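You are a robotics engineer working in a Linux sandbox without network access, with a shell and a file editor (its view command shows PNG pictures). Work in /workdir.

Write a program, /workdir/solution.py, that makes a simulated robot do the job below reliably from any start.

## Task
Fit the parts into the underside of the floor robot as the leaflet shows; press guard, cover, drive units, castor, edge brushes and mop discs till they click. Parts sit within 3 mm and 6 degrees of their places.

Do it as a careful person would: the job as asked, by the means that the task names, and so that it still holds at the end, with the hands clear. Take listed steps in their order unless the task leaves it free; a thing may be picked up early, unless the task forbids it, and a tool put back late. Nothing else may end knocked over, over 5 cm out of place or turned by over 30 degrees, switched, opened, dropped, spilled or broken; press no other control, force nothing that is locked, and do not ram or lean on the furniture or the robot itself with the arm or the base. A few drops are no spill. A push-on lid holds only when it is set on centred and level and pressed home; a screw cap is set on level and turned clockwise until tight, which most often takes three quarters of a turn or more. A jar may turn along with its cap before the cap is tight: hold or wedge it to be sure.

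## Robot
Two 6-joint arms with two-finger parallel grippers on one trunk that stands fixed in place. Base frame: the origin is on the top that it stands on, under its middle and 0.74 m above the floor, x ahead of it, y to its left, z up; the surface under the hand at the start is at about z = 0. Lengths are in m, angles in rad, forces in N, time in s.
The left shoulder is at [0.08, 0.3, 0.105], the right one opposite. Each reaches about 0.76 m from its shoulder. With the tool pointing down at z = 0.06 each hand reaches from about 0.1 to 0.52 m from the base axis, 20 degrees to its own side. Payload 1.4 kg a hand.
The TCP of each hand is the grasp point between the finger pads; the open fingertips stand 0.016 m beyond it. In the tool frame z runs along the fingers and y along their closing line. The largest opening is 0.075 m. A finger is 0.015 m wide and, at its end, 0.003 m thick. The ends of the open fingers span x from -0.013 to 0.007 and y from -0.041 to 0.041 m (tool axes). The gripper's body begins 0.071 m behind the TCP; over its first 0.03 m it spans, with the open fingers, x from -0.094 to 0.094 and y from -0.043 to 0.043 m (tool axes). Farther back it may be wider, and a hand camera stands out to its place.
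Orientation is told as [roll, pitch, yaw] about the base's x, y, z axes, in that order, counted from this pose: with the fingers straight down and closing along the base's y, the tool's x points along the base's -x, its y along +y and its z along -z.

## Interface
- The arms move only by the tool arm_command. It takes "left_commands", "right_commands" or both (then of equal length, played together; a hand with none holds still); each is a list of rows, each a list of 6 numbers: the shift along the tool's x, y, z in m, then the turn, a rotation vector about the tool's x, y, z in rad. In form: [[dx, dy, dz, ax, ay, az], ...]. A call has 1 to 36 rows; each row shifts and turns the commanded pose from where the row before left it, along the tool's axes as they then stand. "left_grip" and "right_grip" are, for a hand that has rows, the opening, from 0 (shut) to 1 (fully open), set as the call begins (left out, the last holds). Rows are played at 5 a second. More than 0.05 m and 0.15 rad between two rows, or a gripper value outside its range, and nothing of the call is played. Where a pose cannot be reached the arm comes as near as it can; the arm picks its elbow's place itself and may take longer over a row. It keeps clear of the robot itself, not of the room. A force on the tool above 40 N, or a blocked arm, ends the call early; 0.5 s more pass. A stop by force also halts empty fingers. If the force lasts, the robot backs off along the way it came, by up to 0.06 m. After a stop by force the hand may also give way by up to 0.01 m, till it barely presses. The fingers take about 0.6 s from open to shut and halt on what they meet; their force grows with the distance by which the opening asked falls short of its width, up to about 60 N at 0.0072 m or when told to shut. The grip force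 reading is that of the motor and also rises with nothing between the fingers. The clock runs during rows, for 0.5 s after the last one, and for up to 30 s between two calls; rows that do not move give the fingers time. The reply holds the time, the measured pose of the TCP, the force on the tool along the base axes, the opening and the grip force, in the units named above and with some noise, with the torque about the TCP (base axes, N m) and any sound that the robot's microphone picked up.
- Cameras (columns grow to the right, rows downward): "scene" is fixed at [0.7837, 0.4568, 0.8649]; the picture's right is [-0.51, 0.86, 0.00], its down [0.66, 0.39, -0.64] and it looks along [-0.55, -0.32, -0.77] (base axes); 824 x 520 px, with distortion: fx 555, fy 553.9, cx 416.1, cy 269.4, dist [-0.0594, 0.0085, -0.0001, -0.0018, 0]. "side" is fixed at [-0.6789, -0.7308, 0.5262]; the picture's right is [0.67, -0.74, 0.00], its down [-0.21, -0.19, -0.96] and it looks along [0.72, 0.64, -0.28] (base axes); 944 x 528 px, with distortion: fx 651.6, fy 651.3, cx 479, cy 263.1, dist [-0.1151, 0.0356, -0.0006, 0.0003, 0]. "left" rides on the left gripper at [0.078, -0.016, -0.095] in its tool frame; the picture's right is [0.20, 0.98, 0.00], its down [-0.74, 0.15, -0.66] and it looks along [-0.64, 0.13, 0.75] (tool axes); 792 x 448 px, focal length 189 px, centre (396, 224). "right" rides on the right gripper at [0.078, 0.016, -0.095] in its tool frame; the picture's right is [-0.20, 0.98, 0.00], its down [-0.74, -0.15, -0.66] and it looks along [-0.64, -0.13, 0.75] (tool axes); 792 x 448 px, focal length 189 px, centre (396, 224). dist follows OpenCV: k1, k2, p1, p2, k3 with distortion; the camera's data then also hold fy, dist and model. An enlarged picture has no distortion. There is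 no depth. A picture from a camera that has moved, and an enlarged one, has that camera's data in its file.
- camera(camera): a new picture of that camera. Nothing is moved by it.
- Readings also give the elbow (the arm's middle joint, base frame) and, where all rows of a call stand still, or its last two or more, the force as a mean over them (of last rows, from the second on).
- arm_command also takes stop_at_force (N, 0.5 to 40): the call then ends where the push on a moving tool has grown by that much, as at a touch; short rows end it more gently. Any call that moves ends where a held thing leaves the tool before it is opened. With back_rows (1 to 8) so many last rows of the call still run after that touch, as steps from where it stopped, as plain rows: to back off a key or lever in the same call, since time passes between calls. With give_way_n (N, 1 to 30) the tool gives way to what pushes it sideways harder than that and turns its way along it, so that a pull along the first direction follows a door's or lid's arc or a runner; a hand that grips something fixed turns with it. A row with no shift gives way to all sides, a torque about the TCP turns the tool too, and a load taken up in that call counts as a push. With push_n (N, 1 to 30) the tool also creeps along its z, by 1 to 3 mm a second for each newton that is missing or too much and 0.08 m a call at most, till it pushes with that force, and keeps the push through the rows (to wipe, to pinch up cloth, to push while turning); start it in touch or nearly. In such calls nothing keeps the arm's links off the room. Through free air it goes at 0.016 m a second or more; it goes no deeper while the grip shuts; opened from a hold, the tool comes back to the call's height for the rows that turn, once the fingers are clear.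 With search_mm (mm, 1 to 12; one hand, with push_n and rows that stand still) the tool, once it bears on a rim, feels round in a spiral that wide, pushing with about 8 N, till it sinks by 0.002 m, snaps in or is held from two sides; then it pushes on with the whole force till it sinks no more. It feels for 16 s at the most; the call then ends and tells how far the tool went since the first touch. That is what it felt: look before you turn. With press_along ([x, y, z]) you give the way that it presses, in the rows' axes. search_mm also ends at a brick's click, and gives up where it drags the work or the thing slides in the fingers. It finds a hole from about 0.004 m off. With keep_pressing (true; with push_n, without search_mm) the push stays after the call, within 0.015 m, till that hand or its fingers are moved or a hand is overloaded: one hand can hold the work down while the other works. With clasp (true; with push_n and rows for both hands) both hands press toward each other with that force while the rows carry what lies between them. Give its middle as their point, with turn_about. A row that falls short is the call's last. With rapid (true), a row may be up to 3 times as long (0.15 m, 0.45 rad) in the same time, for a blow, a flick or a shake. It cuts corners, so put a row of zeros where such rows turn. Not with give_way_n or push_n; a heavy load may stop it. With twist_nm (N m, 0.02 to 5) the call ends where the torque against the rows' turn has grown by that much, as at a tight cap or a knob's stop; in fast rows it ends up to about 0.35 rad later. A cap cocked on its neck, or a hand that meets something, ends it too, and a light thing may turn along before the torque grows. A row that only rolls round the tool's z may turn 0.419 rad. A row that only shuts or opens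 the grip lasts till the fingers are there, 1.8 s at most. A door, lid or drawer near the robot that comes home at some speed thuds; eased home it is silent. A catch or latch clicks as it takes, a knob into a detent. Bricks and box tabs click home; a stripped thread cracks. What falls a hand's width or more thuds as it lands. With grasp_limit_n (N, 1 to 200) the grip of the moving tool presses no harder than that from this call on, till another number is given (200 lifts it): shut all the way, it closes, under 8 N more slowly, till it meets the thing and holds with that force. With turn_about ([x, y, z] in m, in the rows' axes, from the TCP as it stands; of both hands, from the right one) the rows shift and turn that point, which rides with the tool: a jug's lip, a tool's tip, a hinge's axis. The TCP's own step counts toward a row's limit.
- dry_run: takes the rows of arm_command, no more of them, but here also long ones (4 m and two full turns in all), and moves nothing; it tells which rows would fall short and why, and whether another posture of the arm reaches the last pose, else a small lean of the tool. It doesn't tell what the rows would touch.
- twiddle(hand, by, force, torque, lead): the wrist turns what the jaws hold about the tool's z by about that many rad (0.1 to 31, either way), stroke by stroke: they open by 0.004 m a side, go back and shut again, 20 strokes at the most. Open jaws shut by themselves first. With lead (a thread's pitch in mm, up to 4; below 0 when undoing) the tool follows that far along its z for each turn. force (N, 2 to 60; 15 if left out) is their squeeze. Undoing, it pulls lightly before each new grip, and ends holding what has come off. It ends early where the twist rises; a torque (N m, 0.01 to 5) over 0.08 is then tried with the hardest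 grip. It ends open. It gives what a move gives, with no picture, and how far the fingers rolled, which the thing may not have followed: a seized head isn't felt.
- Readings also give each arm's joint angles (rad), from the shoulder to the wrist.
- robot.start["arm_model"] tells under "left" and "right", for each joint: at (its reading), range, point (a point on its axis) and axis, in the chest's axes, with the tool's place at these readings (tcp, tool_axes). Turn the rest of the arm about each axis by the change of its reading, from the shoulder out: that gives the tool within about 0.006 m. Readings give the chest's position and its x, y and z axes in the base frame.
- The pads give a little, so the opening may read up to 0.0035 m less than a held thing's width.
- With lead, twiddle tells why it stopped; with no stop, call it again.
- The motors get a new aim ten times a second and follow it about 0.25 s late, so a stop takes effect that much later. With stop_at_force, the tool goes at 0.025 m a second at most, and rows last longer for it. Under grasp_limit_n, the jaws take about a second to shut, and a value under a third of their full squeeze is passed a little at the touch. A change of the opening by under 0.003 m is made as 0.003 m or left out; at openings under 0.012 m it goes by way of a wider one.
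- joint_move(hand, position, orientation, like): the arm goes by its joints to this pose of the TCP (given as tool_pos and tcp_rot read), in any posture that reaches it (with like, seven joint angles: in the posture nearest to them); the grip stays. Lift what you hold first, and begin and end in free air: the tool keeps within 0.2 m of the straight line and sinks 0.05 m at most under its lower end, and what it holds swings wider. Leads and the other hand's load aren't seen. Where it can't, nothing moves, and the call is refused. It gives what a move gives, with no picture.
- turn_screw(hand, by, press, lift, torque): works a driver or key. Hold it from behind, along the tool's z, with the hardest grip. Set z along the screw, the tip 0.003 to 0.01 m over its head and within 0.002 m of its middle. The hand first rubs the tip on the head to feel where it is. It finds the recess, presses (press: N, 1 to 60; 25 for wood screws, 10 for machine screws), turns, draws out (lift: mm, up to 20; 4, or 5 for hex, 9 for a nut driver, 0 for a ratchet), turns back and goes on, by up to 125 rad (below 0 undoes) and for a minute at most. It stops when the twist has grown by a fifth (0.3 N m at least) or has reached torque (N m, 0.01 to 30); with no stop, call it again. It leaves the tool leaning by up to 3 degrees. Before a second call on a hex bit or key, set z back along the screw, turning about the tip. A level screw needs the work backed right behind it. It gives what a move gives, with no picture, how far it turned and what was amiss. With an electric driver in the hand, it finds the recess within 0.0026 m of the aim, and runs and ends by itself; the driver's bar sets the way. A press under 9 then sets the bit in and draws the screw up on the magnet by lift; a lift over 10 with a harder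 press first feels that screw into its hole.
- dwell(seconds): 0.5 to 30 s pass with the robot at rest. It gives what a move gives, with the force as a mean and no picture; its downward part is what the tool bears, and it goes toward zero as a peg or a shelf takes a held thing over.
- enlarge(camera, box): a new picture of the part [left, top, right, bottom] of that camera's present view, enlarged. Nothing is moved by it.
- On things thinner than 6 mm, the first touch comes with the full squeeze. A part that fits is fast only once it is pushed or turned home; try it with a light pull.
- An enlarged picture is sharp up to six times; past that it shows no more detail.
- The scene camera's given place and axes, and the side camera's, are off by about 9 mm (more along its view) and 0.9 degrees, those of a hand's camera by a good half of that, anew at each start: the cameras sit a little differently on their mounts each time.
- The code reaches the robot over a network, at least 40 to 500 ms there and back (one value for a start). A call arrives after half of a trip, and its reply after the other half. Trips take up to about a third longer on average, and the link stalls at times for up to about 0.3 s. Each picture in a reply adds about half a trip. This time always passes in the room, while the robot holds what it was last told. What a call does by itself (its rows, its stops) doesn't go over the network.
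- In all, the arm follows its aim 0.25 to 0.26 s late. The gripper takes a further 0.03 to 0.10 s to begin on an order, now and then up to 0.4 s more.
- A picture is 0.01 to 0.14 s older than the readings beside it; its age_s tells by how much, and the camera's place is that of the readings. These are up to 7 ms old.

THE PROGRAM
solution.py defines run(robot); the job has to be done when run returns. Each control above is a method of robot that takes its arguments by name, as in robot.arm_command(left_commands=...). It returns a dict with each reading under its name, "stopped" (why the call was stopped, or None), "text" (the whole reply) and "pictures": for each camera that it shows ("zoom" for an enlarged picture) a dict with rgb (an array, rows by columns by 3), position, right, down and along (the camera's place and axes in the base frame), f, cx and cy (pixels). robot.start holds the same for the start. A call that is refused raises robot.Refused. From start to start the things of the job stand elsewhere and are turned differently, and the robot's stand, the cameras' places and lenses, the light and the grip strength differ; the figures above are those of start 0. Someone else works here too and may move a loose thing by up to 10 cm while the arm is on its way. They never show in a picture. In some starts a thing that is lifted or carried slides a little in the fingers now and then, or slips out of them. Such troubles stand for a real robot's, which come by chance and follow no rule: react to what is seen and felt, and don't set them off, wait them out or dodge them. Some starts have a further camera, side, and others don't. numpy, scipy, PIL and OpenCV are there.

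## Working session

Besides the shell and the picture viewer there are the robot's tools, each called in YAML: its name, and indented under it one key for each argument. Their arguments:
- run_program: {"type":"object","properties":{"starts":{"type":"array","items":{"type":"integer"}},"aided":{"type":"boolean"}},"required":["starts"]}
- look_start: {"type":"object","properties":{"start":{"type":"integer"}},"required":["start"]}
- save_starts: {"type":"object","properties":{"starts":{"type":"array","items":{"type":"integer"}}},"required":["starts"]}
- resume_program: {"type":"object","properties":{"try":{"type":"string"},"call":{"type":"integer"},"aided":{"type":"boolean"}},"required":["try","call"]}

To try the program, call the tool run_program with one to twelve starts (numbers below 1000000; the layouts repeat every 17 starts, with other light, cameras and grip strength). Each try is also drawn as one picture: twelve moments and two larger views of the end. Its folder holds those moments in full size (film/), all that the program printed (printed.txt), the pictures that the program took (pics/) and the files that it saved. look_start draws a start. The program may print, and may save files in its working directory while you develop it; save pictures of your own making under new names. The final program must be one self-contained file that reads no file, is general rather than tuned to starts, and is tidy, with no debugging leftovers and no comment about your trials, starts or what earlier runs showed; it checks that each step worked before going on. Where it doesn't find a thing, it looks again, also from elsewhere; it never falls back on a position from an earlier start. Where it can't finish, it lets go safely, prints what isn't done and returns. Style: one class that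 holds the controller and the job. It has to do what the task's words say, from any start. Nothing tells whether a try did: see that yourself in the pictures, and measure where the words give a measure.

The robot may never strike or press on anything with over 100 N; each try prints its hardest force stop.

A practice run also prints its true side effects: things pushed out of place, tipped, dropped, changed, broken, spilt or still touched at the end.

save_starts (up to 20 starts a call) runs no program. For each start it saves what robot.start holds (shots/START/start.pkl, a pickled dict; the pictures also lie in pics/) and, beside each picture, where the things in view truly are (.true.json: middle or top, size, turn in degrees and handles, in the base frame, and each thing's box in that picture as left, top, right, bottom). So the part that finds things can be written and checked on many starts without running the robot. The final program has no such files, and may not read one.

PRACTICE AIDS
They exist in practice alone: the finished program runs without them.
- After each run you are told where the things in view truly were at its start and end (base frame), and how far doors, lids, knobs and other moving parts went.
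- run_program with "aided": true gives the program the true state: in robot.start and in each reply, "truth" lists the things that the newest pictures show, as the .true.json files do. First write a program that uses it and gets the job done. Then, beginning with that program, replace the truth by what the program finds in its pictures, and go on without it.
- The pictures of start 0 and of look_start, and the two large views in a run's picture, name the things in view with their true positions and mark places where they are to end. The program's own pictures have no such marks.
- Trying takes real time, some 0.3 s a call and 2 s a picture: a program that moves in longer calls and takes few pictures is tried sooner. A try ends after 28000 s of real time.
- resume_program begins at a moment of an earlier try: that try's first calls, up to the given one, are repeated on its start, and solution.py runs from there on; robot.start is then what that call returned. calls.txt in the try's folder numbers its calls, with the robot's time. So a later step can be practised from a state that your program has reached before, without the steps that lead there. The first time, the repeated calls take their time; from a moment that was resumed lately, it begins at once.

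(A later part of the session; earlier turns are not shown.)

run_program:
  starts: [137,140,141,143,152,142,148,149]

```text
start 137: the program ran to its end; ended at 2479 s after 1163 calls; force stops 0; side effects: none; picture: runs/026_start137/film.png
truly, at the start (base frame, m): floor robot middle [0.337, -0.132, 0.049], turned -91.0 degrees; brush roller middle [0.5, 0.19, 0.025], turned -109.0 degrees; battery pack middle [0.297, 0.083, 0.028], turned -91.0 degrees; dust box middle [0.334, -0.329, 0.029], turned -179.0 degrees; filter cassette middle [0.454, -0.394, 0.022], turned -27.0 degrees; roller guard middle [0.373, 0.137, 0.019], turned -91.0 degrees; battery cover middle [0.167, 0.085, 0.017], turned 18.0 degrees; drive unit middle [0.426, -0.324, 0.039], turned -91.0 degrees; edge brush middle [0.293, 0.221, 0.023], turned -118.0 degrees; mop disc middle [0.223, -0.467, 0.023], turned -178.0 degrees; drive unit middle [0.495, -0.511, 0.024], turned -9.0 degrees; edge brush middle [0.186, 0.249, 0.023], turned 122.0 degrees; mop disc middle [0.137, -0.443, 0.011], turned 72.0 degrees; ball castor middle [0.309, -0.425, 0.026], turned 59.0 degrees; floor robot board middle [0.329, -0.132, 0.006], turned -91.0 degrees
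truly, at the end (base frame, m): floor robot middle [0.337, -0.132, 0.049], turned -91.0 degrees; brush roller middle [0.335, -0.132, 0.076], turned -91.0 degrees; battery pack middle [0.404, -0.134, 0.066], turned -91.0 degrees; dust box middle [0.257, -0.131, 0.067], turned -91.0 degrees; filter cassette middle [0.257, -0.131, 0.084], turned 89.0 degrees; roller guard middle [0.335, -0.132, 0.081], turned -91.0 degrees; battery cover middle [0.405, -0.133, 0.08], turned -91.0 degrees; drive unit middle [0.331, -0.24, 0.077], turned -91.0 degrees; edge brush middle [0.414, -0.045, 0.085], turned -121.0 degrees; mop disc middle [0.254, -0.2, 0.085], turned -108.0 degrees; drive unit middle [0.334, -0.024, 0.077], turned -91.0 degrees; edge brush middle [0.418, -0.225, 0.085], turned -2.0 degrees; mop disc middle [0.255, -0.062, 0.085], turned 126.0 degrees; ball castor middle [0.453, -0.134, 0.073], turned 138.0 degrees
Trying again: the roller guard does not go in.
Trying again: the edge brush does not go in.
All parts are fitted.
real 1298

start 140: the program ran to its end; ended at 1559 s after 837 calls; force stops 0; side effects: none; picture: runs/026_start140/film.png
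truly, at the start (base frame, m): floor robot middle [0.339, 0.09, 0.049], turned -90.0 degrees; brush roller middle [0.444, 0.361, 0.028], turned -90.0 degrees; battery pack middle [0.295, 0.305, 0.028], turned -90.0 degrees; dust box middle [0.327, -0.12, 0.029], turned -90.0 degrees; filter cassette middle [0.385, -0.209, 0.022], turned -96.0 degrees; roller guard middle [0.367, 0.402, 0.019], turned 86.0 degrees; battery cover middle [0.02, 0.159, 0.006], turned -113.0 degrees; drive unit middle [0.432, -0.099, 0.039], turned -90.0 degrees; edge brush middle [0.286, 0.436, 0.023], turned 77.0 degrees; mop disc middle [0.143, -0.219, 0.011], turned -110.0 degrees; drive unit middle [0.466, -0.151, 0.026], turned 74.0 degrees; edge brush middle [0.175, 0.46, 0.023], turned -58.0 degrees; mop disc middle [0.24, -0.138, 0.023], turned 76.0 degrees; ball castor middle [0.508, -0.345, 0.014], turned -71.0 degrees; floor robot board middle [0.331, 0.09, 0.006], turned -90.0 degrees; floor robot leaflet middle [0.605, 0.07, 0.133], turned -90.0 degrees
truly, at the end (base frame, m): floor robot middle [0.339, 0.091, 0.049], turned -90.0 degrees; brush roller middle [0.337, 0.09, 0.076], turned -89.0 degrees; battery pack middle [0.407, 0.091, 0.066], turned -90.0 degrees; dust box middle [0.259, 0.09, 0.067], turned -90.0 degrees; filter cassette middle [0.259, 0.091, 0.084], turned -90.0 degrees; roller guard middle [0.337, 0.09, 0.081], turned -89.0 degrees; battery cover middle [0.407, 0.091, 0.08], turned -90.0 degrees; drive unit middle [0.336, -0.018, 0.077], turned -90.0 degrees; edge brush middle [0.423, -0.001, 0.085], turned 1.0 degrees; mop disc middle [0.257, 0.159, 0.085], turned -127.0 degrees; drive unit middle [0.334, 0.198, 0.077], turned -90.0 degrees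; edge brush middle [0.415, 0.171, 0.085], turned -58.0 degrees; mop disc middle [0.258, 0.021, 0.085], turned 92.0 degrees; ball castor middle [0.455, 0.091, 0.073], turned -108.0 degrees
Trying again: the left arm does not get where it should.
Trying again: the fingers do not get around the battery cover.
All parts are fitted.
real 920

start 141: the program ran to its end; ended at 1361 s after 713 calls; force stops 0; side effects: none; picture: runs/026_start141/film.png
truly, at the start (base frame, m): floor robot middle [0.343, -0.23, 0.049], turned -90.0 degrees; brush roller middle [0.45, 0.04, 0.028], turned -90.0 degrees; battery pack middle [0.29, 0.014, 0.028], turned 12.0 degrees; dust box middle [0.361, -0.416, 0.029], turned 90.0 degrees; filter cassette middle [0.376, -0.502, 0.022], turned -109.0 degrees; roller guard middle [0.374, 0.078, 0.019], turned 95.0 degrees; battery cover middle [0.165, -0.007, 0.016], turned -17.0 degrees; drive unit middle [0.435, -0.42, 0.039], turned -90.0 degrees; edge brush middle [0.287, 0.1, 0.023], turned -90.0 degrees; mop disc middle [0.128, -0.479, 0.011], turned 54.0 degrees; drive unit middle [0.322, -0.625, 0.026], turned -87.0 degrees; edge brush middle [0.136, 0.093, 0.011], turned 149.0 degrees; mop disc middle [0.223, -0.474, 0.023], turned -40.0 degrees; ball castor middle [0.61, -0.57, 0.014], turned -3.0 degrees; floor robot board middle [0.335, -0.23, 0.006], turned -90.0 degrees; floor robot leaflet middle [0.605, -0.23, 0.133], turned -90.0 degrees
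truly, at the end (base frame, m): floor robot middle [0.343, -0.23, 0.049], turned -90.0 degrees; brush roller middle [0.341, -0.23, 0.076], turned -90.0 degrees; battery pack middle [0.411, -0.231, 0.066], turned -90.0 degrees; dust box middle [0.262, -0.23, 0.067], turned -90.0 degrees; filter cassette middle [0.262, -0.23, 0.084], turned 90.0 degrees; roller guard middle [0.341, -0.23, 0.081], turned 90.0 degrees; battery cover middle [0.411, -0.23, 0.08], turned -90.0 degrees; drive unit middle [0.339, -0.338, 0.077], turned -90.0 degrees; edge brush middle [0.42, -0.141, 0.085], turned -134.0 degrees; mop disc middle [0.261, -0.161, 0.085], turned 164.0 degrees; drive unit middle [0.339, -0.122, 0.077], turned 90.0 degrees; edge brush middle [0.433, -0.317, 0.085], turned 64.0 degrees; mop disc middle [0.261, -0.299, 0.085], turned 38.0 degrees; ball castor middle [0.459, -0.23, 0.073], turned -20.0 degrees; floor robot board middle [0.335, -0.23, 0.006], turned -90.0 degrees
All parts are fitted.
real 810

start 143: the program ran to its end; ended at 1749 s after 832 calls; force stops 0; side effects: none; picture: runs/026_start143/film.png
truly, at the start (base frame, m): floor robot middle [0.343, -0.23, 0.049], turned -90.0 degrees; brush roller middle [0.465, 0.099, 0.028], turned -63.0 degrees; battery pack middle [0.3, -0.015, 0.028], turned -90.0 degrees; dust box middle [0.33, -0.44, 0.029], turned -90.0 degrees; filter cassette middle [0.316, -0.626, 0.02], turned 25.0 degrees; roller guard middle [0.375, 0.04, 0.019], turned -90.0 degrees; battery cover middle [0.135, -0.03, 0.012], turned 32.0 degrees; drive unit middle [0.401, -0.436, 0.026], turned -171.0 degrees; edge brush middle [0.287, 0.1, 0.023], turned -90.0 degrees; mop disc middle [0.129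, -0.487, 0.011], turned 80.0 degrees; drive unit middle [0.511, -0.489, 0.022], turned 0.0 degrees; edge brush middle [0.132, 0.119, 0.011], turned -35.0 degrees; mop disc middle [0.224, -0.506, 0.023], turned -47.0 degrees; ball castor middle [0.433, -0.599, 0.026], turned -7.0 degrees; floor robot board middle [0.335, -0.23, 0.006], turned -90.0 degrees; floor robot leaflet middle [0.605, -0.23, 0.133], turned -90.0 degrees
truly, at the end (base frame, m): floor robot middle [0.343, -0.23, 0.049], turned -90.0 degrees; brush roller middle [0.34, -0.23, 0.076], turned -90.0 degrees; dust box middle [0.262, -0.229, 0.067], turned 90.0 degrees; filter cassette middle [0.262, -0.229, 0.084], turned 90.0 degrees; roller guard middle [0.341, -0.23, 0.081], turned -90.0 degrees; battery cover middle [0.411, -0.23, 0.08], turned -90.0 degrees; drive unit middle [0.339, -0.338, 0.077], turned 90.0 degrees; edge brush middle [0.419, -0.142, 0.085], turned -120.0 degrees; mop disc middle [0.261, -0.161, 0.085], turned -176.0 degrees; drive unit middle [0.339, -0.122, 0.077], turned 90.0 degrees; edge brush middle [0.418, -0.311, 0.085], turned -109.0 degrees; mop disc middle [0.261, -0.299, 0.085], turned -32.0 degrees; ball castor middle [0.459, -0.23, 0.073], turned 146.0 degrees; floor robot board middle [0.335, -0.23, 0.006], turned -90.0 degrees
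truly, parts that move: teal card box right back ear turns from 90 (shut) to 0 (open) degrees: 0 at the start, 0 to 0 on the way, 0 at the end; teal card box right side turns from 90 (shut) to 0 (open) degrees: 0 at the start, 0 to 0 on the way, 0 at the end; teal card box right front ear turns from 90 (shut) to 0 (open) degrees: -0 at the start, -0 to -0 on the way, -0 at the end
All parts are fitted.
real 971

start 152: the program ran to its end; ended at 1508 s after 703 calls; force stops 0; side effects: none; picture: runs/026_start152/film.png
truly, at the start (base frame, m): floor robot middle [0.343, -0.23, 0.049], turned -90.0 degrees; brush roller middle [0.5, 0.107, 0.026], turned 132.0 degrees; battery pack middle [0.303, 0.046, 0.028], turned -67.0 degrees; dust box middle [0.33, -0.44, 0.029], turned -90.0 degrees; filter cassette middle [0.351, -0.617, 0.022], turned 42.0 degrees; roller guard middle [0.375, 0.04, 0.019], turned -90.0 degrees; battery cover middle [0.143, -0.034, 0.013], turned 154.0 degrees; drive unit middle [0.456, -0.418, 0.026], turned 35.0 degrees; edge brush middle [0.292, 0.138, 0.023], turned -82.0 degrees; mop disc middle [0.139, -0.523, 0.011], turned -41.0 degrees; drive unit middle [0.444, -0.635, 0.023], turned -90.0 degrees; edge brush middle [0.205, 0.112, 0.023], turned 54.0 degrees; mop disc middle [0.253, -0.564, 0.023], turned 140.0 degrees; ball castor middle [0.385, -0.517, 0.026], turned 114.0 degrees; scrubbing disc middle [-0.013, -0.54, -0.212], turned -90.0 degrees; scrubbing disc middle [-0.013, -0.45, -0.212], turned -90.0 degrees
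truly, at the end (base frame, m): floor robot middle [0.343, -0.23, 0.049], turned -90.0 degrees; brush roller middle [0.34, -0.229, 0.076], turned -90.0 degrees; battery pack middle [0.316, 0.049, 0.03], turned -89.0 degrees; dust box middle [0.33, -0.44, 0.029], turned -90.0 degrees; filter cassette middle [0.351, -0.617, 0.022], turned 42.0 degrees; roller guard middle [0.341, -0.23, 0.081], turned -90.0 degrees; battery cover middle [0.142, -0.034, 0.013], turned 154.0 degrees; drive unit middle [0.456, -0.417, 0.026], turned 35.0 degrees; edge brush middle [0.292, 0.138, 0.023], turned -82.0 degrees; mop disc middle [0.139, -0.523, 0.011], turned -41.0 degrees; drive unit middle [0.444, -0.637, 0.023], turned -90.0 degrees; edge brush middle [0.205, 0.112, 0.023], turned 54.0 degrees; mop disc middle [0.253, -0.564, 0.023], turned 140.0 degrees; ball castor middle [0.385, -0.517, 0.026], turned 114.0 degrees; floor robot board middle [0.335, -0.23, 0.006], turned -90.0 degrees
truly, parts that move: teal card box right front ear turns from 90 (shut) to 0 (open) degrees: -0 at the start, -0 to -0 on the way, -0 at the end; teal card box right side turns from 90 (shut) to 0 (open) degrees: 0 at the start, 0 to 0 on the way, 0 at the end; teal card box right back ear turns from 90 (shut) to 0 (open) degrees: 0 at the start, 0 to 0 on the way, 0 at the end
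Trying again: the brush roller is not held as it should be.
Trying again: the battery is not held as it should be.
Trying again: the battery is not held as it should be.
Trying again: the battery is not held as it should be.
Trying again: the battery is not held as it should be.
Trying again: the battery is not held as it should be.
Trying again: the battery is not held as it should be.
Trying again: the battery is not held as it should be.
Trying again: the battery is not held as it should be.
Trying again: the battery is not held as it should be.
Stopping: the battery could not be fitted.
Not fitted: battery, battery cover, drive unit, drive unit, castor, dust box, filter, edge brush, edge brush, mop disc, mop disc.
real 725

start 142: the program ran to its end; ended at 1887 s after 1031 calls; force stops 1, the hardest at 40 N; side effects: robot wheel1 is still touched; picture: runs/026_start142/film.png
truly, at the start (base frame, m): floor robot middle [0.342, 0.193, 0.049], turned -90.0 degrees; brush roller middle [0.498, 0.512, 0.026], turned -58.0 degrees; battery pack middle [0.302, 0.43, 0.028], turned 77.0 degrees; dust box middle [0.33, -0.017, 0.029], turned -90.0 degrees; filter cassette middle [0.359, -0.139, 0.022], turned 104.0 degrees; roller guard middle [0.373, 0.463, 0.019], turned -90.0 degrees; battery cover middle [0.133, 0.429, 0.012], turned -26.0 degrees; drive unit middle [0.458, 0.013, 0.026], turned 58.0 degrees; edge brush middle [0.285, 0.523, 0.023], turned -90.0 degrees; mop disc middle [0.141, -0.033, 0.011], turned 106.0 degrees; drive unit middle [0.485, -0.159, 0.026], turned -50.0 degrees; edge brush middle [0.15, 0.54, 0.013], turned 8.0 degrees; mop disc middle [0.165, -0.154, 0.019], turned -110.0 degrees; ball castor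 middle [0.298, -0.091, 0.026], turned 77.0 degrees
truly, at the end (base frame, m): floor robot middle [0.341, 0.193, 0.048], turned -89.0 degrees; brush roller middle [0.339, 0.193, 0.076], turned -89.0 degrees; battery pack middle [0.409, 0.194, 0.066], turned 91.0 degrees; dust box middle [0.33, -0.017, 0.029], turned -90.0 degrees; filter cassette middle [0.358, -0.139, 0.021], turned 104.0 degrees; roller guard middle [0.339, 0.193, 0.081], turned -90.0 degrees; battery cover middle [0.409, 0.193, 0.08], turned 91.0 degrees; drive unit middle [0.242, 0.035, 0.038], turned 165.0 degrees; edge brush middle [0.284, 0.523, 0.023], turned -90.0 degrees; mop disc middle [0.143, -0.034, 0.011], turned 108.0 degrees; drive unit middle [0.326, 0.308, 0.1], turned -89.0 degrees; edge brush middle [0.147, 0.54, 0.013], turned 12.0 degrees; mop disc middle [0.164, -0.154, 0.019], turned -110.0 degrees; ball castor middle [0.298, -0.091, 0.026], turned 77.0 degrees; floor robot board middle [0.334, 0.193, 0.006], turned -90.0 degrees; floor robot leaflet middle [0.613, 0.173, 0.133], turned -90.0 degrees
Trying again: the fingers do not get around the battery cover.
Trying again: the drive unit is not where it was.
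Trying again: the drive unit is not held as it should be.
Trying again: the floor robot was not found.
Trying again: the floor robot was not found.
Trying again: the floor robot was not found.
Trying again: the floor robot was not found.
Trying again: the floor robot was not found.
Trying again: the floor robot was not found.
Trying again: the floor robot was not found.
Trying again: the floor robot was not found.
Trying again: the floor robot was not found.
Trying again: the floor robot was not found.
Trying again: the floor robot was not found.
Trying again: the floor robot was not found.
Trying again: the floor robot was not found.
Trying again: the floor robot was not found.
Trying again: the floor robot was not found.
Trying again: the floor robot was not found.
Trying again: the floor robot was not found.
Trying again: the floor robot was not found.
Stopping: the drive unit could not be fitted.
Not fitted: drive unit, castor, dust box, filter, edge brush, edge brush, mop disc, mop disc.
real 1145

start 148: the program ran to its end; ended at 1403 s after 585 calls; force stops 0; side effects: none; picture: runs/026_start148/film.png
truly, at the start (base frame, m): floor robot middle [0.343, -0.23, 0.049], turned -90.0 degrees; brush roller middle [0.481, 0.084, 0.027], turned -144.0 degrees; battery pack middle [0.3, -0.015, 0.028], turned -90.0 degrees; dust box middle [0.352, -0.446, 0.029], turned -92.0 degrees; filter cassette middle [0.355, -0.575, 0.022], turned -23.0 degrees; roller guard middle [0.375, 0.04, 0.019], turned -90.0 degrees; battery cover middle [0.082, -0.117, 0.006], turned 99.0 degrees; drive unit middle [0.451, -0.433, 0.026], turned 103.0 degrees; edge brush middle [0.287, 0.1, 0.023], turned -90.0 degrees; mop disc middle [0.14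, -0.511, 0.011], turned 76.0 degrees; drive unit middle [0.435, -0.49, 0.039], turned -90.0 degrees; edge brush middle [0.146, 0.042, 0.013], turned -23.0 degrees; mop disc middle [0.23, -0.488, 0.023], turned -168.0 degrees; ball castor middle [0.493, -0.567, 0.026], turned -121.0 degrees
truly, at the end (base frame, m): floor robot middle [0.343, -0.23, 0.049], turned -90.0 degrees; brush roller middle [0.341, -0.23, 0.076], turned -90.0 degrees; battery pack middle [0.411, -0.23, 0.066], turned -90.0 degrees; dust box middle [0.352, -0.446, 0.029], turned -92.0 degrees; filter cassette middle [0.355, -0.575, 0.022], turned -23.0 degrees; roller guard middle [0.341, -0.23, 0.081], turned -90.0 degrees; battery cover middle [0.082, -0.117, 0.006], turned 99.0 degrees; drive unit middle [0.451, -0.433, 0.026], turned 102.0 degrees; edge brush middle [0.287, 0.1, 0.023], turned -90.0 degrees; mop disc middle [0.14, -0.511, 0.011], turned 76.0 degrees; drive unit middle [0.435, -0.49, 0.039], turned -90.0 degrees; edge brush middle [0.145, 0.041, 0.013], turned -22.0 degrees; mop disc middle [0.23, -0.488, 0.023], turned -168.0 degrees; ball castor middle [0.493, -0.567, 0.026], turned -121.0 degrees; floor robot board middle [0.335, -0.23, 0.006], turned -90.0 degrees
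Trying again: the fingers do not get around the battery cover.
Trying again: the fingers do not get around the battery cover.
Trying again: the fingers do not get around the battery cover.
Trying again: the fingers do not get around the battery cover.
Trying again: the fingers do not get around the battery cover.
Trying again: the fingers do not get around the battery cover.
Trying again: the fingers do not get around the battery cover.
Trying again: the fingers do not get around the battery cover.
Trying again: the fingers do not get around the battery cover.
Trying again: the fingers do not get around the battery cover.
Trying again: the fingers do not get around the battery cover.
Trying again: the fingers do not get around the battery cover.
Trying again: the fingers do not get around the battery cover.
Trying again: the fingers do not get around the battery cover.
Trying again: the fingers do not get around the battery cover.
Trying again: the fingers do not get around the battery cover.
Stopping: the battery cover could not be fitted.
Not fitted: battery cover, drive unit, drive unit, castor, dust box, filter, edge brush, edge brush, mop disc, mop disc.
real 657

start 149: the program ran to its end; ended at 1516 s after 777 calls; force stops 0; side effects: none; picture: runs/026_start149/film.png
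truly, at the start (base frame, m): floor robot middle [0.343, 0.17, 0.049], turned -90.0 degrees; brush roller middle [0.466, 0.536, 0.027], turned -69.0 degrees; battery pack middle [0.287, 0.409, 0.028], turned -81.0 degrees; dust box middle [0.33, -0.04, 0.029], turned -90.0 degrees; filter cassette middle [0.327, -0.18, 0.022], turned 79.0 degrees; roller guard middle [0.375, 0.44, 0.019], turned -90.0 degrees; battery cover middle [0.095, 0.466, 0.006], turned -85.0 degrees; drive unit middle [0.482, -0.027, 0.026], turned 0.0 degrees; edge brush middle [0.297, 0.521, 0.023], turned 157.0 degrees; mop disc middle [0.251, -0.03, 0.023], turned -15.0 degrees; drive unit middle [0.411, -0.084, 0.026], turned 29.0 degrees; edge brush middle [0.205, 0.364, 0.023], turned 151.0 degrees; mop disc middle [0.192, -0.144, 0.023], turned -63.0 degrees; ball castor middle [0.47, -0.13, 0.026], turned -132.0 degrees
truly, at the end (base frame, m): floor robot middle [0.343, 0.17, 0.049], turned -90.0 degrees; brush roller middle [0.341, 0.17, 0.076], turned -90.0 degrees; battery pack middle [0.411, 0.171, 0.066], turned 90.0 degrees; dust box middle [0.263, 0.171, 0.067], turned -90.0 degrees; filter cassette middle [0.262, 0.17, 0.084], turned 90.0 degrees; roller guard middle [0.341, 0.17, 0.081], turned -90.0 degrees; battery cover middle [0.411, 0.17, 0.08], turned -90.0 degrees; drive unit middle [0.339, 0.062, 0.077], turned -89.0 degrees; edge brush middle [0.42, 0.082, 0.085], turned -55.0 degrees; mop disc middle [0.261, 0.101, 0.085], turned -154.0 degrees; drive unit middle [0.339, 0.278, 0.077], turned 90.0 degrees; edge brush middle [0.429, 0.261, 0.085], turned 161.0 degrees; mop disc middle [0.261, 0.239, 0.085], turned -143.0 degrees; ball castor middle [0.459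, 0.17, 0.073], turned -78.0 degrees; floor robot board middle [0.335, 0.17, 0.006], turned -90.0 degrees
All parts are fitted.
real 887
```

```bash
cd /workdir; ls dev dev/src; wc -l dev/src/*
```

```text
dev:
__pycache__
aid.py
ba_finger.py
ba_joint.py
ba_parts.py
ba_robot.py
ba_robot2.py
build.py
chk.py
e.py
ed.py
fitfix.py
kin.py
kinerr.py
lib.py
lv.sh
mont.py
plantest.py
resid.py
seated.py
src
stub_full.py
surv.py
t.py
t2.py
truth.py
vis0.py

dev/src:
a_geom.py
b_shapes.py
c_models.py
d_vision.py
e_arm.py
f_parts.py
g_control.py
h_look.py
i_search.py
j_plan.py
k_job.py
    91 dev/src/a_geom.py
   144 dev/src/b_shapes.py
    97 dev/src/c_models.py
   239 dev/src/d_vision.py
   181 dev/src/e_arm.py
   150 dev/src/f_parts.py
   250 dev/src/g_control.py
   156 dev/src/h_look.py
   125 dev/src/i_search.py
   151 dev/src/j_plan.py
   310 dev/src/k_job.py
  1894 total
```

```bash
cd /workdir; cat dev/src/k_job.py
```

```text
    # -------------------------------------------------------- parts in view

    def sight_part(self, arm, part, guesses, axes=np.eye(3)):
        """Looks at a part and fits its model, from one guess (a pose and its sigmas) after another."""
        kind, fits = part.kind, []
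        for start, sigmas in guesses:
            margin = 2.5 * max(sigmas[:3]) + 6 * MM
            corners = kind.corners + margin * np.sign(kind.corners - kind.model.centre)
            view = self.covered(self.look(arm, carry(start, corners)), part)
            view.blockers.append((self.deck_model.hulls, self.deck))
            keep = np.eye(6)
            keep[3:, 3:] -= 0.99 * kind.round * np.outer(start[:3, 2], start[:3, 2])
            fits.append(locate(kind.model, start, keep @ np.linalg.inv(framed(axes, sigmas)) @ keep.T, [view]))
            self.trace("part", view, kind.model, fits[-1], start)
            if fits[-1].edge > 0.7 and fits[-1].quality > SEEN:
                break
        fits = [found for found in fits if found.edge > 0.56 and found.quality > SEEN]
        return max(fits, key=lambda found: found.edge * found.quality).pose if fits else None

    def sight_loose(self, arm, part, doubt):
        tilt = 0.07 if self.uneven(part.kind, part.pose) else 0.025
        sigmas = [np.array([4 * MM, 4 * MM, 2.5 * MM, tilt, tilt, 0.08]) * k for k in (doubt, 2.5 * doubt)]
        place = self.sight_part(arm, part, [(part.pose, each) for each in sigmas])
        if place is None:
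            self.lose(part, "is not where it was")
        part.pose = place

    def sight_held(self, arm, or_else=()):
        """Measures how the held part sits in the fingers."""
        part, tool = arm.part, true_tool(arm, arm.q)
        part.pose = tool @ arm.held
        guesses = [(part.pose, [2 * MM, 0.6 * MM, 2.5 * MM, 0.02, 0.06, 0.02]),
                   *((tool @ held, [3 * MM, 1.5 * MM, 3 * MM, 0.12, 0.1, 0.12]) for held in or_else),
                   (part.pose, [6 * MM, MM, 6 * MM, 0.06, 0.25, 0.06])]
        place = self.sight_part(arm, part, guesses, tool[:3, :3]) if self.holds(arm) else None
        if place is None:
            raise RuntimeError(f"the {part.kind.name} is not held as it should be")
        part.pose, arm.held = place, inverse(tool) @ place

    def deck_here(self, arm):
        """The floor robot's pose as this arm's camera sees it from where it is."""
        view = self.covered(self.look(arm, carry(self.deck, circle(0.14))))
        found = locate(self.deck_model, self.deck, np.diag([3 * MM] * 3 + [0.015] * 3) ** 2, [view])
        self.trace("deck", view, self.deck_model, found, self.deck)
        if found.edge < 0.6:
            raise RuntimeError("the floor robot is not where it was")
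        return found.pose

    def lose(self, part, why):
        part.last, part.pose = part.pose, None
        raise RuntimeError(f"the {part.kind.name} {why}")

    # -------------------------------------------------------- carrying

    def pick(self, move):
        """Takes the part up, unless a close look shows that it lies otherwise than was planned for."""
        part, arm, grip = move.part, move.arm, move.grip
        part.pose = move.start
        rise = upward(part.pose @ grip.pose)
        above = (carry(part.pose, part.kind.corners) @ rise).max() - (carry(part.pose @ grip.pose, FINGERTIPS) @ rise).min()
        self.take_over(arm)
        self.venture = arm, part.pose @ grip.pose
        self.travel(arm, solve(arm, shift(*max(HOVER, above + 15 * MM) * rise) @ part.pose @ grip.pose)[0], grip.opening)
        self.sight_loose(arm, part, 1.0)
        if norm(gap(move.start, part.pose, part.kind.model.centre) * [1, 1, 1, 0.05, 0.05, 0.05]) > 12 * MM:
            return False
        close, leeway = shift(*(min(above, 22 * MM) + 4 * MM) * rise), (grip.opening - grip.width) / 2
        for _ in range(4):
            self.reach(arm, close @ part.pose @ grip.pose, tolerance=min(1.5 * MM, leeway / 3))
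            self.sight_loose(arm, part, 0.4)
            if abs((inverse(true_tool(arm, arm.q)) @ close @ part.pose @ grip.pose)[1, 3]) < leeway / 3:
                break
        self.glide(arm, part.pose @ grip.pose)
        self.settle(arm, part.pose @ grip.pose, tolerance=1.5 * MM, tries=1)
        if gap(part.pose @ grip.pose, true_tool(arm, arm.q))[:3] @ rise > 6 * MM:
            self.lift(arm, 25 * MM)
            raise RuntimeError(f"the fingers do not get around the {part.kind.name}")
        self.settle(arm, part.pose @ grip.pose, tolerance=1.5 * MM, tries=2)
        self.set_grip(arm, 0.0, grasp_limit_n=SQUEEZE)
        off = inverse(part.pose @ grip.pose) @ true_tool(arm, arm.q)
        off = pose(rot(rotvec(off[:3, :3]) * Y_AXIS), off[:3, 3] * [1, 0, 1])
        arm.part, arm.width, arm.held = part, grip.width, inverse(grip.snug @ off)
        arm.origin, part.clicked, part.presses = part.pose, False, 0
        if self.holds(arm):
            self.glide(arm, raised(true_tool(arm, arm.q), HOVER), lead=1.4)
        self.sight_held(arm, [inverse(grip.pose @ off)])
        return True

    def let_go(self, arm):
        arm.part.pose = true_tool(arm, arm.q) @ arm.held
        self.set_grip(arm, arm.opening + 9 * MM)
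        arm.part = None
        self.lift(arm)

    def holds(self, arm):
        return arm.opening > arm.width - 5 * MM

    def set_down(self, arm, place):
        part = arm.part
        self.venture = arm, place @ inverse(arm.held)
        self.travel(arm, solve(arm, raised(place, 25 * MM) @ inverse(arm.held))[0])
        with suppress(RuntimeError):
            self.sight_held(arm)
        if not self.holds(arm):
            raise RuntimeError(f"the {part.kind.name} has slipped out of the fingers")
        self.reach(arm, raised(place, 3 * MM) @ inverse(arm.held), tolerance=2 * MM, tries=3)
        foot = carry(true_tool(arm, arm.q) @ arm.held, part.kind.corners)[:, 2].min()
        self.dip(arm, foot - carry(place, part.kind.corners)[:, 2].min() + 3 * MM, carry(arm.held, part.kind.model.centre))
        self.let_go(arm)
        part.pose = place

    # -------------------------------------------------------- fitting

    def align(self, arm, seat, height, tolerance=0.9 * MM):
        """Brings the held part to a height over its seat and returns the seat as seen from there."""
        kind = arm.part.kind
        weights = [1, 1, 0.4, 0.02, 0.02, 0 if kind.round else kind.model.radius]
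        for attempt in range(4):
            self.sight_held(arm)
            seen = self.deck_here(arm) @ seat
            miss = gap(arm.part.pose, raised(seen, height))
            self.trace("miss", miss)
            if attempt == 3 or self.clicked or norm(miss * weights) < tolerance * (1 + 0.4 * attempt):
                return seen
            self.reach(arm, raised(seen, height) @ inverse(arm.held), tolerance=tolerance, pivot=arm.held[:3, 3], tries=4)

    def insert(self, arm, seat):
        """Lowers the held part into its seat as far as the fingers allow, and lets go."""
        part, kind = arm.part, arm.part.kind
        self.venture = arm, self.deck @ seat @ inverse(arm.held)
        self.travel(arm, solve(arm, raised(self.deck @ seat, kind.mouth + 22 * MM) @ inverse(arm.held))[0])
        self.clicked = False
        for _ in range(5):
            seen = self.align(arm, seat, kind.mouth + 3 * MM)
            release = max(0.0, 2.5 * MM - carry(seat @ inverse(arm.held), FINGERTIPS)[:, 2].min())
            foot = arm.held[:3, 3]

            def height():
                return carry(true_tool(arm, arm.q), foot)[2] - seen[2, 3]

            def entered():
                return self.clicked or height() < max(kind.mouth - 4.5 * MM, release + 2 * MM)

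            if not entered():
                self.dip(arm, height() - kind.mouth + 5.5 * MM, foot)
            self.trace("dipped", gap(raised(seen, kind.mouth), true_tool(arm, arm.q) @ arm.held))
            if entered() or self.bear_down(arm, foot, (3, 6, 9), entered):
                self.glide(arm, raised(seen, release - MM) @ inverse(arm.held), 3 * MM)
                self.trace("down", gap(raised(seen, release), true_tool(arm, arm.q) @ arm.held))
                if kind.clicks and release < 2 * MM:
                    self.bear_down(arm, foot, PRESSES[:-2], lambda: self.clicked)
                part.clicked = self.clicked
                return self.let_go(arm)
            self.glide(arm, raised(seen, kind.mouth + 8 * MM) @ inverse(arm.held))
        raise RuntimeError(f"the {kind.name} does not go in")

    def press_home(self, part, seat):
        """Presses on the top of a part that lies in its seat with the fingertips."""
        kind = part.kind
        part.presses += 1
        arm, tool, tip = self.plan_press(part, seat)
        self.take_over(arm)
        self.travel(arm, solve(arm, raised(self.deck @ tool, 30 * MM))[0], kind.span)
        top = self.deck_here(arm) @ tool
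        proud = max(0.0, carry(inverse(self.deck @ seat) @ part.pose, kind.model.corners)[:, 2].max() - kind.height)
        self.reach(arm, raised(top, proud + 4 * MM), tolerance=1.2 * MM, pivot=tip)
        self.clicked = False
        self.dip(arm, proud + 6 * MM, tip)
        self.bear_down(arm, tip, PRESSES if kind.clicks else PRESSES[:2], lambda: self.clicked)
        part.clicked |= self.clicked
        self.lift(arm, 35 * MM)
        self.set_grip(arm, FULL_OPENING)
        return arm

    def check_seat(self, arm, part, seat):
        """Measures how a part lies in its seat and marks it as fitted if it is home."""
        kind = part.kind
        deck = self.deck_here(arm)
        place = self.sight_part(arm, part, [
            (raised(deck @ seat, height), [1.5 * MM, 1.5 * MM, 2 * MM + height / 3] + [0.02 + 4 * height] * 2 + [0.02])
            for height in (0.0, kind.mouth)])
        if place is None and not part.clicked:
            self.lose(part, "is not in its place")
        part.pose = self.deck @ (seat if place is None else inverse(deck) @ place)
        miss = gap(self.deck @ seat, part.pose, kind.model.centre)
        self.trace("seated", miss)
        if part.clicked or (norm(miss[:3]) < 2.3 * MM and norm(miss[3:5]) < 0.07 and (not kind.clicks or part.presses > 1)):
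            part.seat, part.pose = seat, self.deck @ seat

    def deliver(self, move, seats):
        """Brings the held part to a seat or a stand, planning anew if it is not held as was meant."""
        part, arm = move.part, move.arm
        grip = grip_of(inverse(arm.held), move.grip.width)
        slid = norm(gap(move.grip.pose, grip.pose, PINCH * Z_AXIS) * [1, 1, 1, 0.05, 0.05, 0.05])
        target = move.stand @ move.way
        if slid > 6 * MM or np.isinf(self.hold_costs(arm, target @ grip.pose[None], 0.01)[0]):
            grip.seats = move.grip.seats and slid < 15 * MM
            anew = self.best_move([part], seats, arm, [grip])
            if anew is None and move.seat is not None:
                raise RuntimeError(f"the {part.kind.name} is held askew")
            if anew is None:
                askew = target @ move.grip.snug @ arm.held
                feet = [carry(place, part.kind.corners)[:, 2].min() for place in (target, askew)]
                self.set_down(arm, raised(askew, feet[0] - feet[1]))
                part.last, part.pose = part.pose, None
                return
            move = anew
            self.trace("move", move)
        if move.seat is None:
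            self.set_down(arm, move.stand @ move.way)
        else:
            self.insert(arm, move.seat @ move.way)
            self.check_seat(arm, part, move.seat @ move.way)

    def advance(self, kind):
        """Takes the next step toward fitting a part of this kind."""
        loose = [part for part in self.parts if part.kind is kind and part.seat is None]
        taken = [part.seat[:3, 3] for part in self.parts if part.kind is kind and part.seat is not None]
        seats = [seat for seat in kind.seats if all(norm(seat[:3, 3] - spot) > MM for spot in taken)]
        for part, seat in product(loose, seats):
            relative = inverse(self.deck @ seat) @ part.pose
            way = spins(kind)[np.argmin(norm(gap(spins(kind), relative)[:, 3:]))]
            miss = gap(way, relative, kind.model.centre)
            sunk = miss[2] < kind.mouth - 2 * MM and norm(miss[:2]) < 3 * MM + 0.15 * (kind.mouth - miss[2])
            if sunk and norm(miss[3:]) < 0.35 and part.presses < 2:
                return self.check_seat(self.press_home(part, seat @ way), part, seat @ way)
        for part in loose:
            part.pose = self.rested(part)
        move = self.best_move(loose, seats)
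        if move is None:
            self.lose(loose[0], "cannot be brought to its place as it lies")
        self.trace("move", move)
        if self.pick(move):
            self.deliver(move, seats)

    # -------------------------------------------------------- the job

    def free_hand(self, arm):
        """Puts back what the hand still holds and lifts the hand clear."""
        part = arm.part
        if part is not None:
            self.set_grip(arm, 0.0)
            part.pose = true_tool(arm, arm.q) @ arm.held
            if arm.opening > 8 * MM and norm(gap(part.pose, arm.origin)[:3]) > 8 * MM:
                arm.width = arm.opening
                if self.room(arm, arm.q, self.obstacles(arm, part)) < 8 * MM:
                    self.lift(arm, 30 * MM)
                self.set_down(arm, arm.origin)
            else:
                self.let_go(arm)
            part.last, part.pose = part.pose, None
        elif self.room(arm, arm.q, self.obstacles(arm)) < 10 * MM:
            self.lift(arm)

    def recover(self):
        """Frees the hands and makes sure of where the floor robot is."""
        for arm in self.arms:
            self.free_hand(arm)
        arm = min(self.arms, key=lambda arm: abs(self.deck[1, 3] - 0.3 * arm.side) + 0.2 * (norm(arm.q - arm.rest) < 0.15))
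        try:
            self.view_from_elsewhere(arm, carry(self.deck, circle(0.11, sides=12)), 0.25, [])
            self.deck_here(arm)
        except RuntimeError:
            self.find_floor_robot()

    def fit_all(self, kind):
        troubled, self.mishaps = False, []
        for _ in range(8 + 8 * len(kind.seats)):
            if all(part.seat is not None for part in self.parts if part.kind is kind):
                return
            self.venture = None
            try:
                if troubled:
                    self.recover()
                troubled = False
                if any(part.pose is None for part in self.parts):
                    self.trace("checkpoint")
                    self.search()
                    self.trace("checkpoint")
                self.advance(kind)
            except RuntimeError as trouble:
                print(f"Trying again: {trouble}.")
                self.trace("TROUBLE", trouble)
                troubled = True
                self.mishaps += [self.venture] if self.venture else []
            self.trace("checkpoint")
        raise RuntimeError(f"the {kind.name} could not be fitted")

    def withdraw(self):
        for arm in sorted(self.arms, key=lambda arm: -norm(arm.q - arm.rest)):
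            for _ in range(2):
                with suppress(RuntimeError, self.robot.Refused):
                    self.free_hand(arm)
                    self.travel(arm, arm.rest)
                    break

    def run(self):
        try:
            self.prepare()
            for kind in self.kinds:
                self.fit_all(kind)
        except (RuntimeError, self.robot.Refused) as trouble:
            print(f"Stopping: {trouble}.")
        self.withdraw()
        undone = [part.kind.name for part in self.parts if part.seat is None]
        print("Not fitted: " + ", ".join(undone) + "." if undone else "All parts are fitted.")

    def trace(self, *args):
        pass
```

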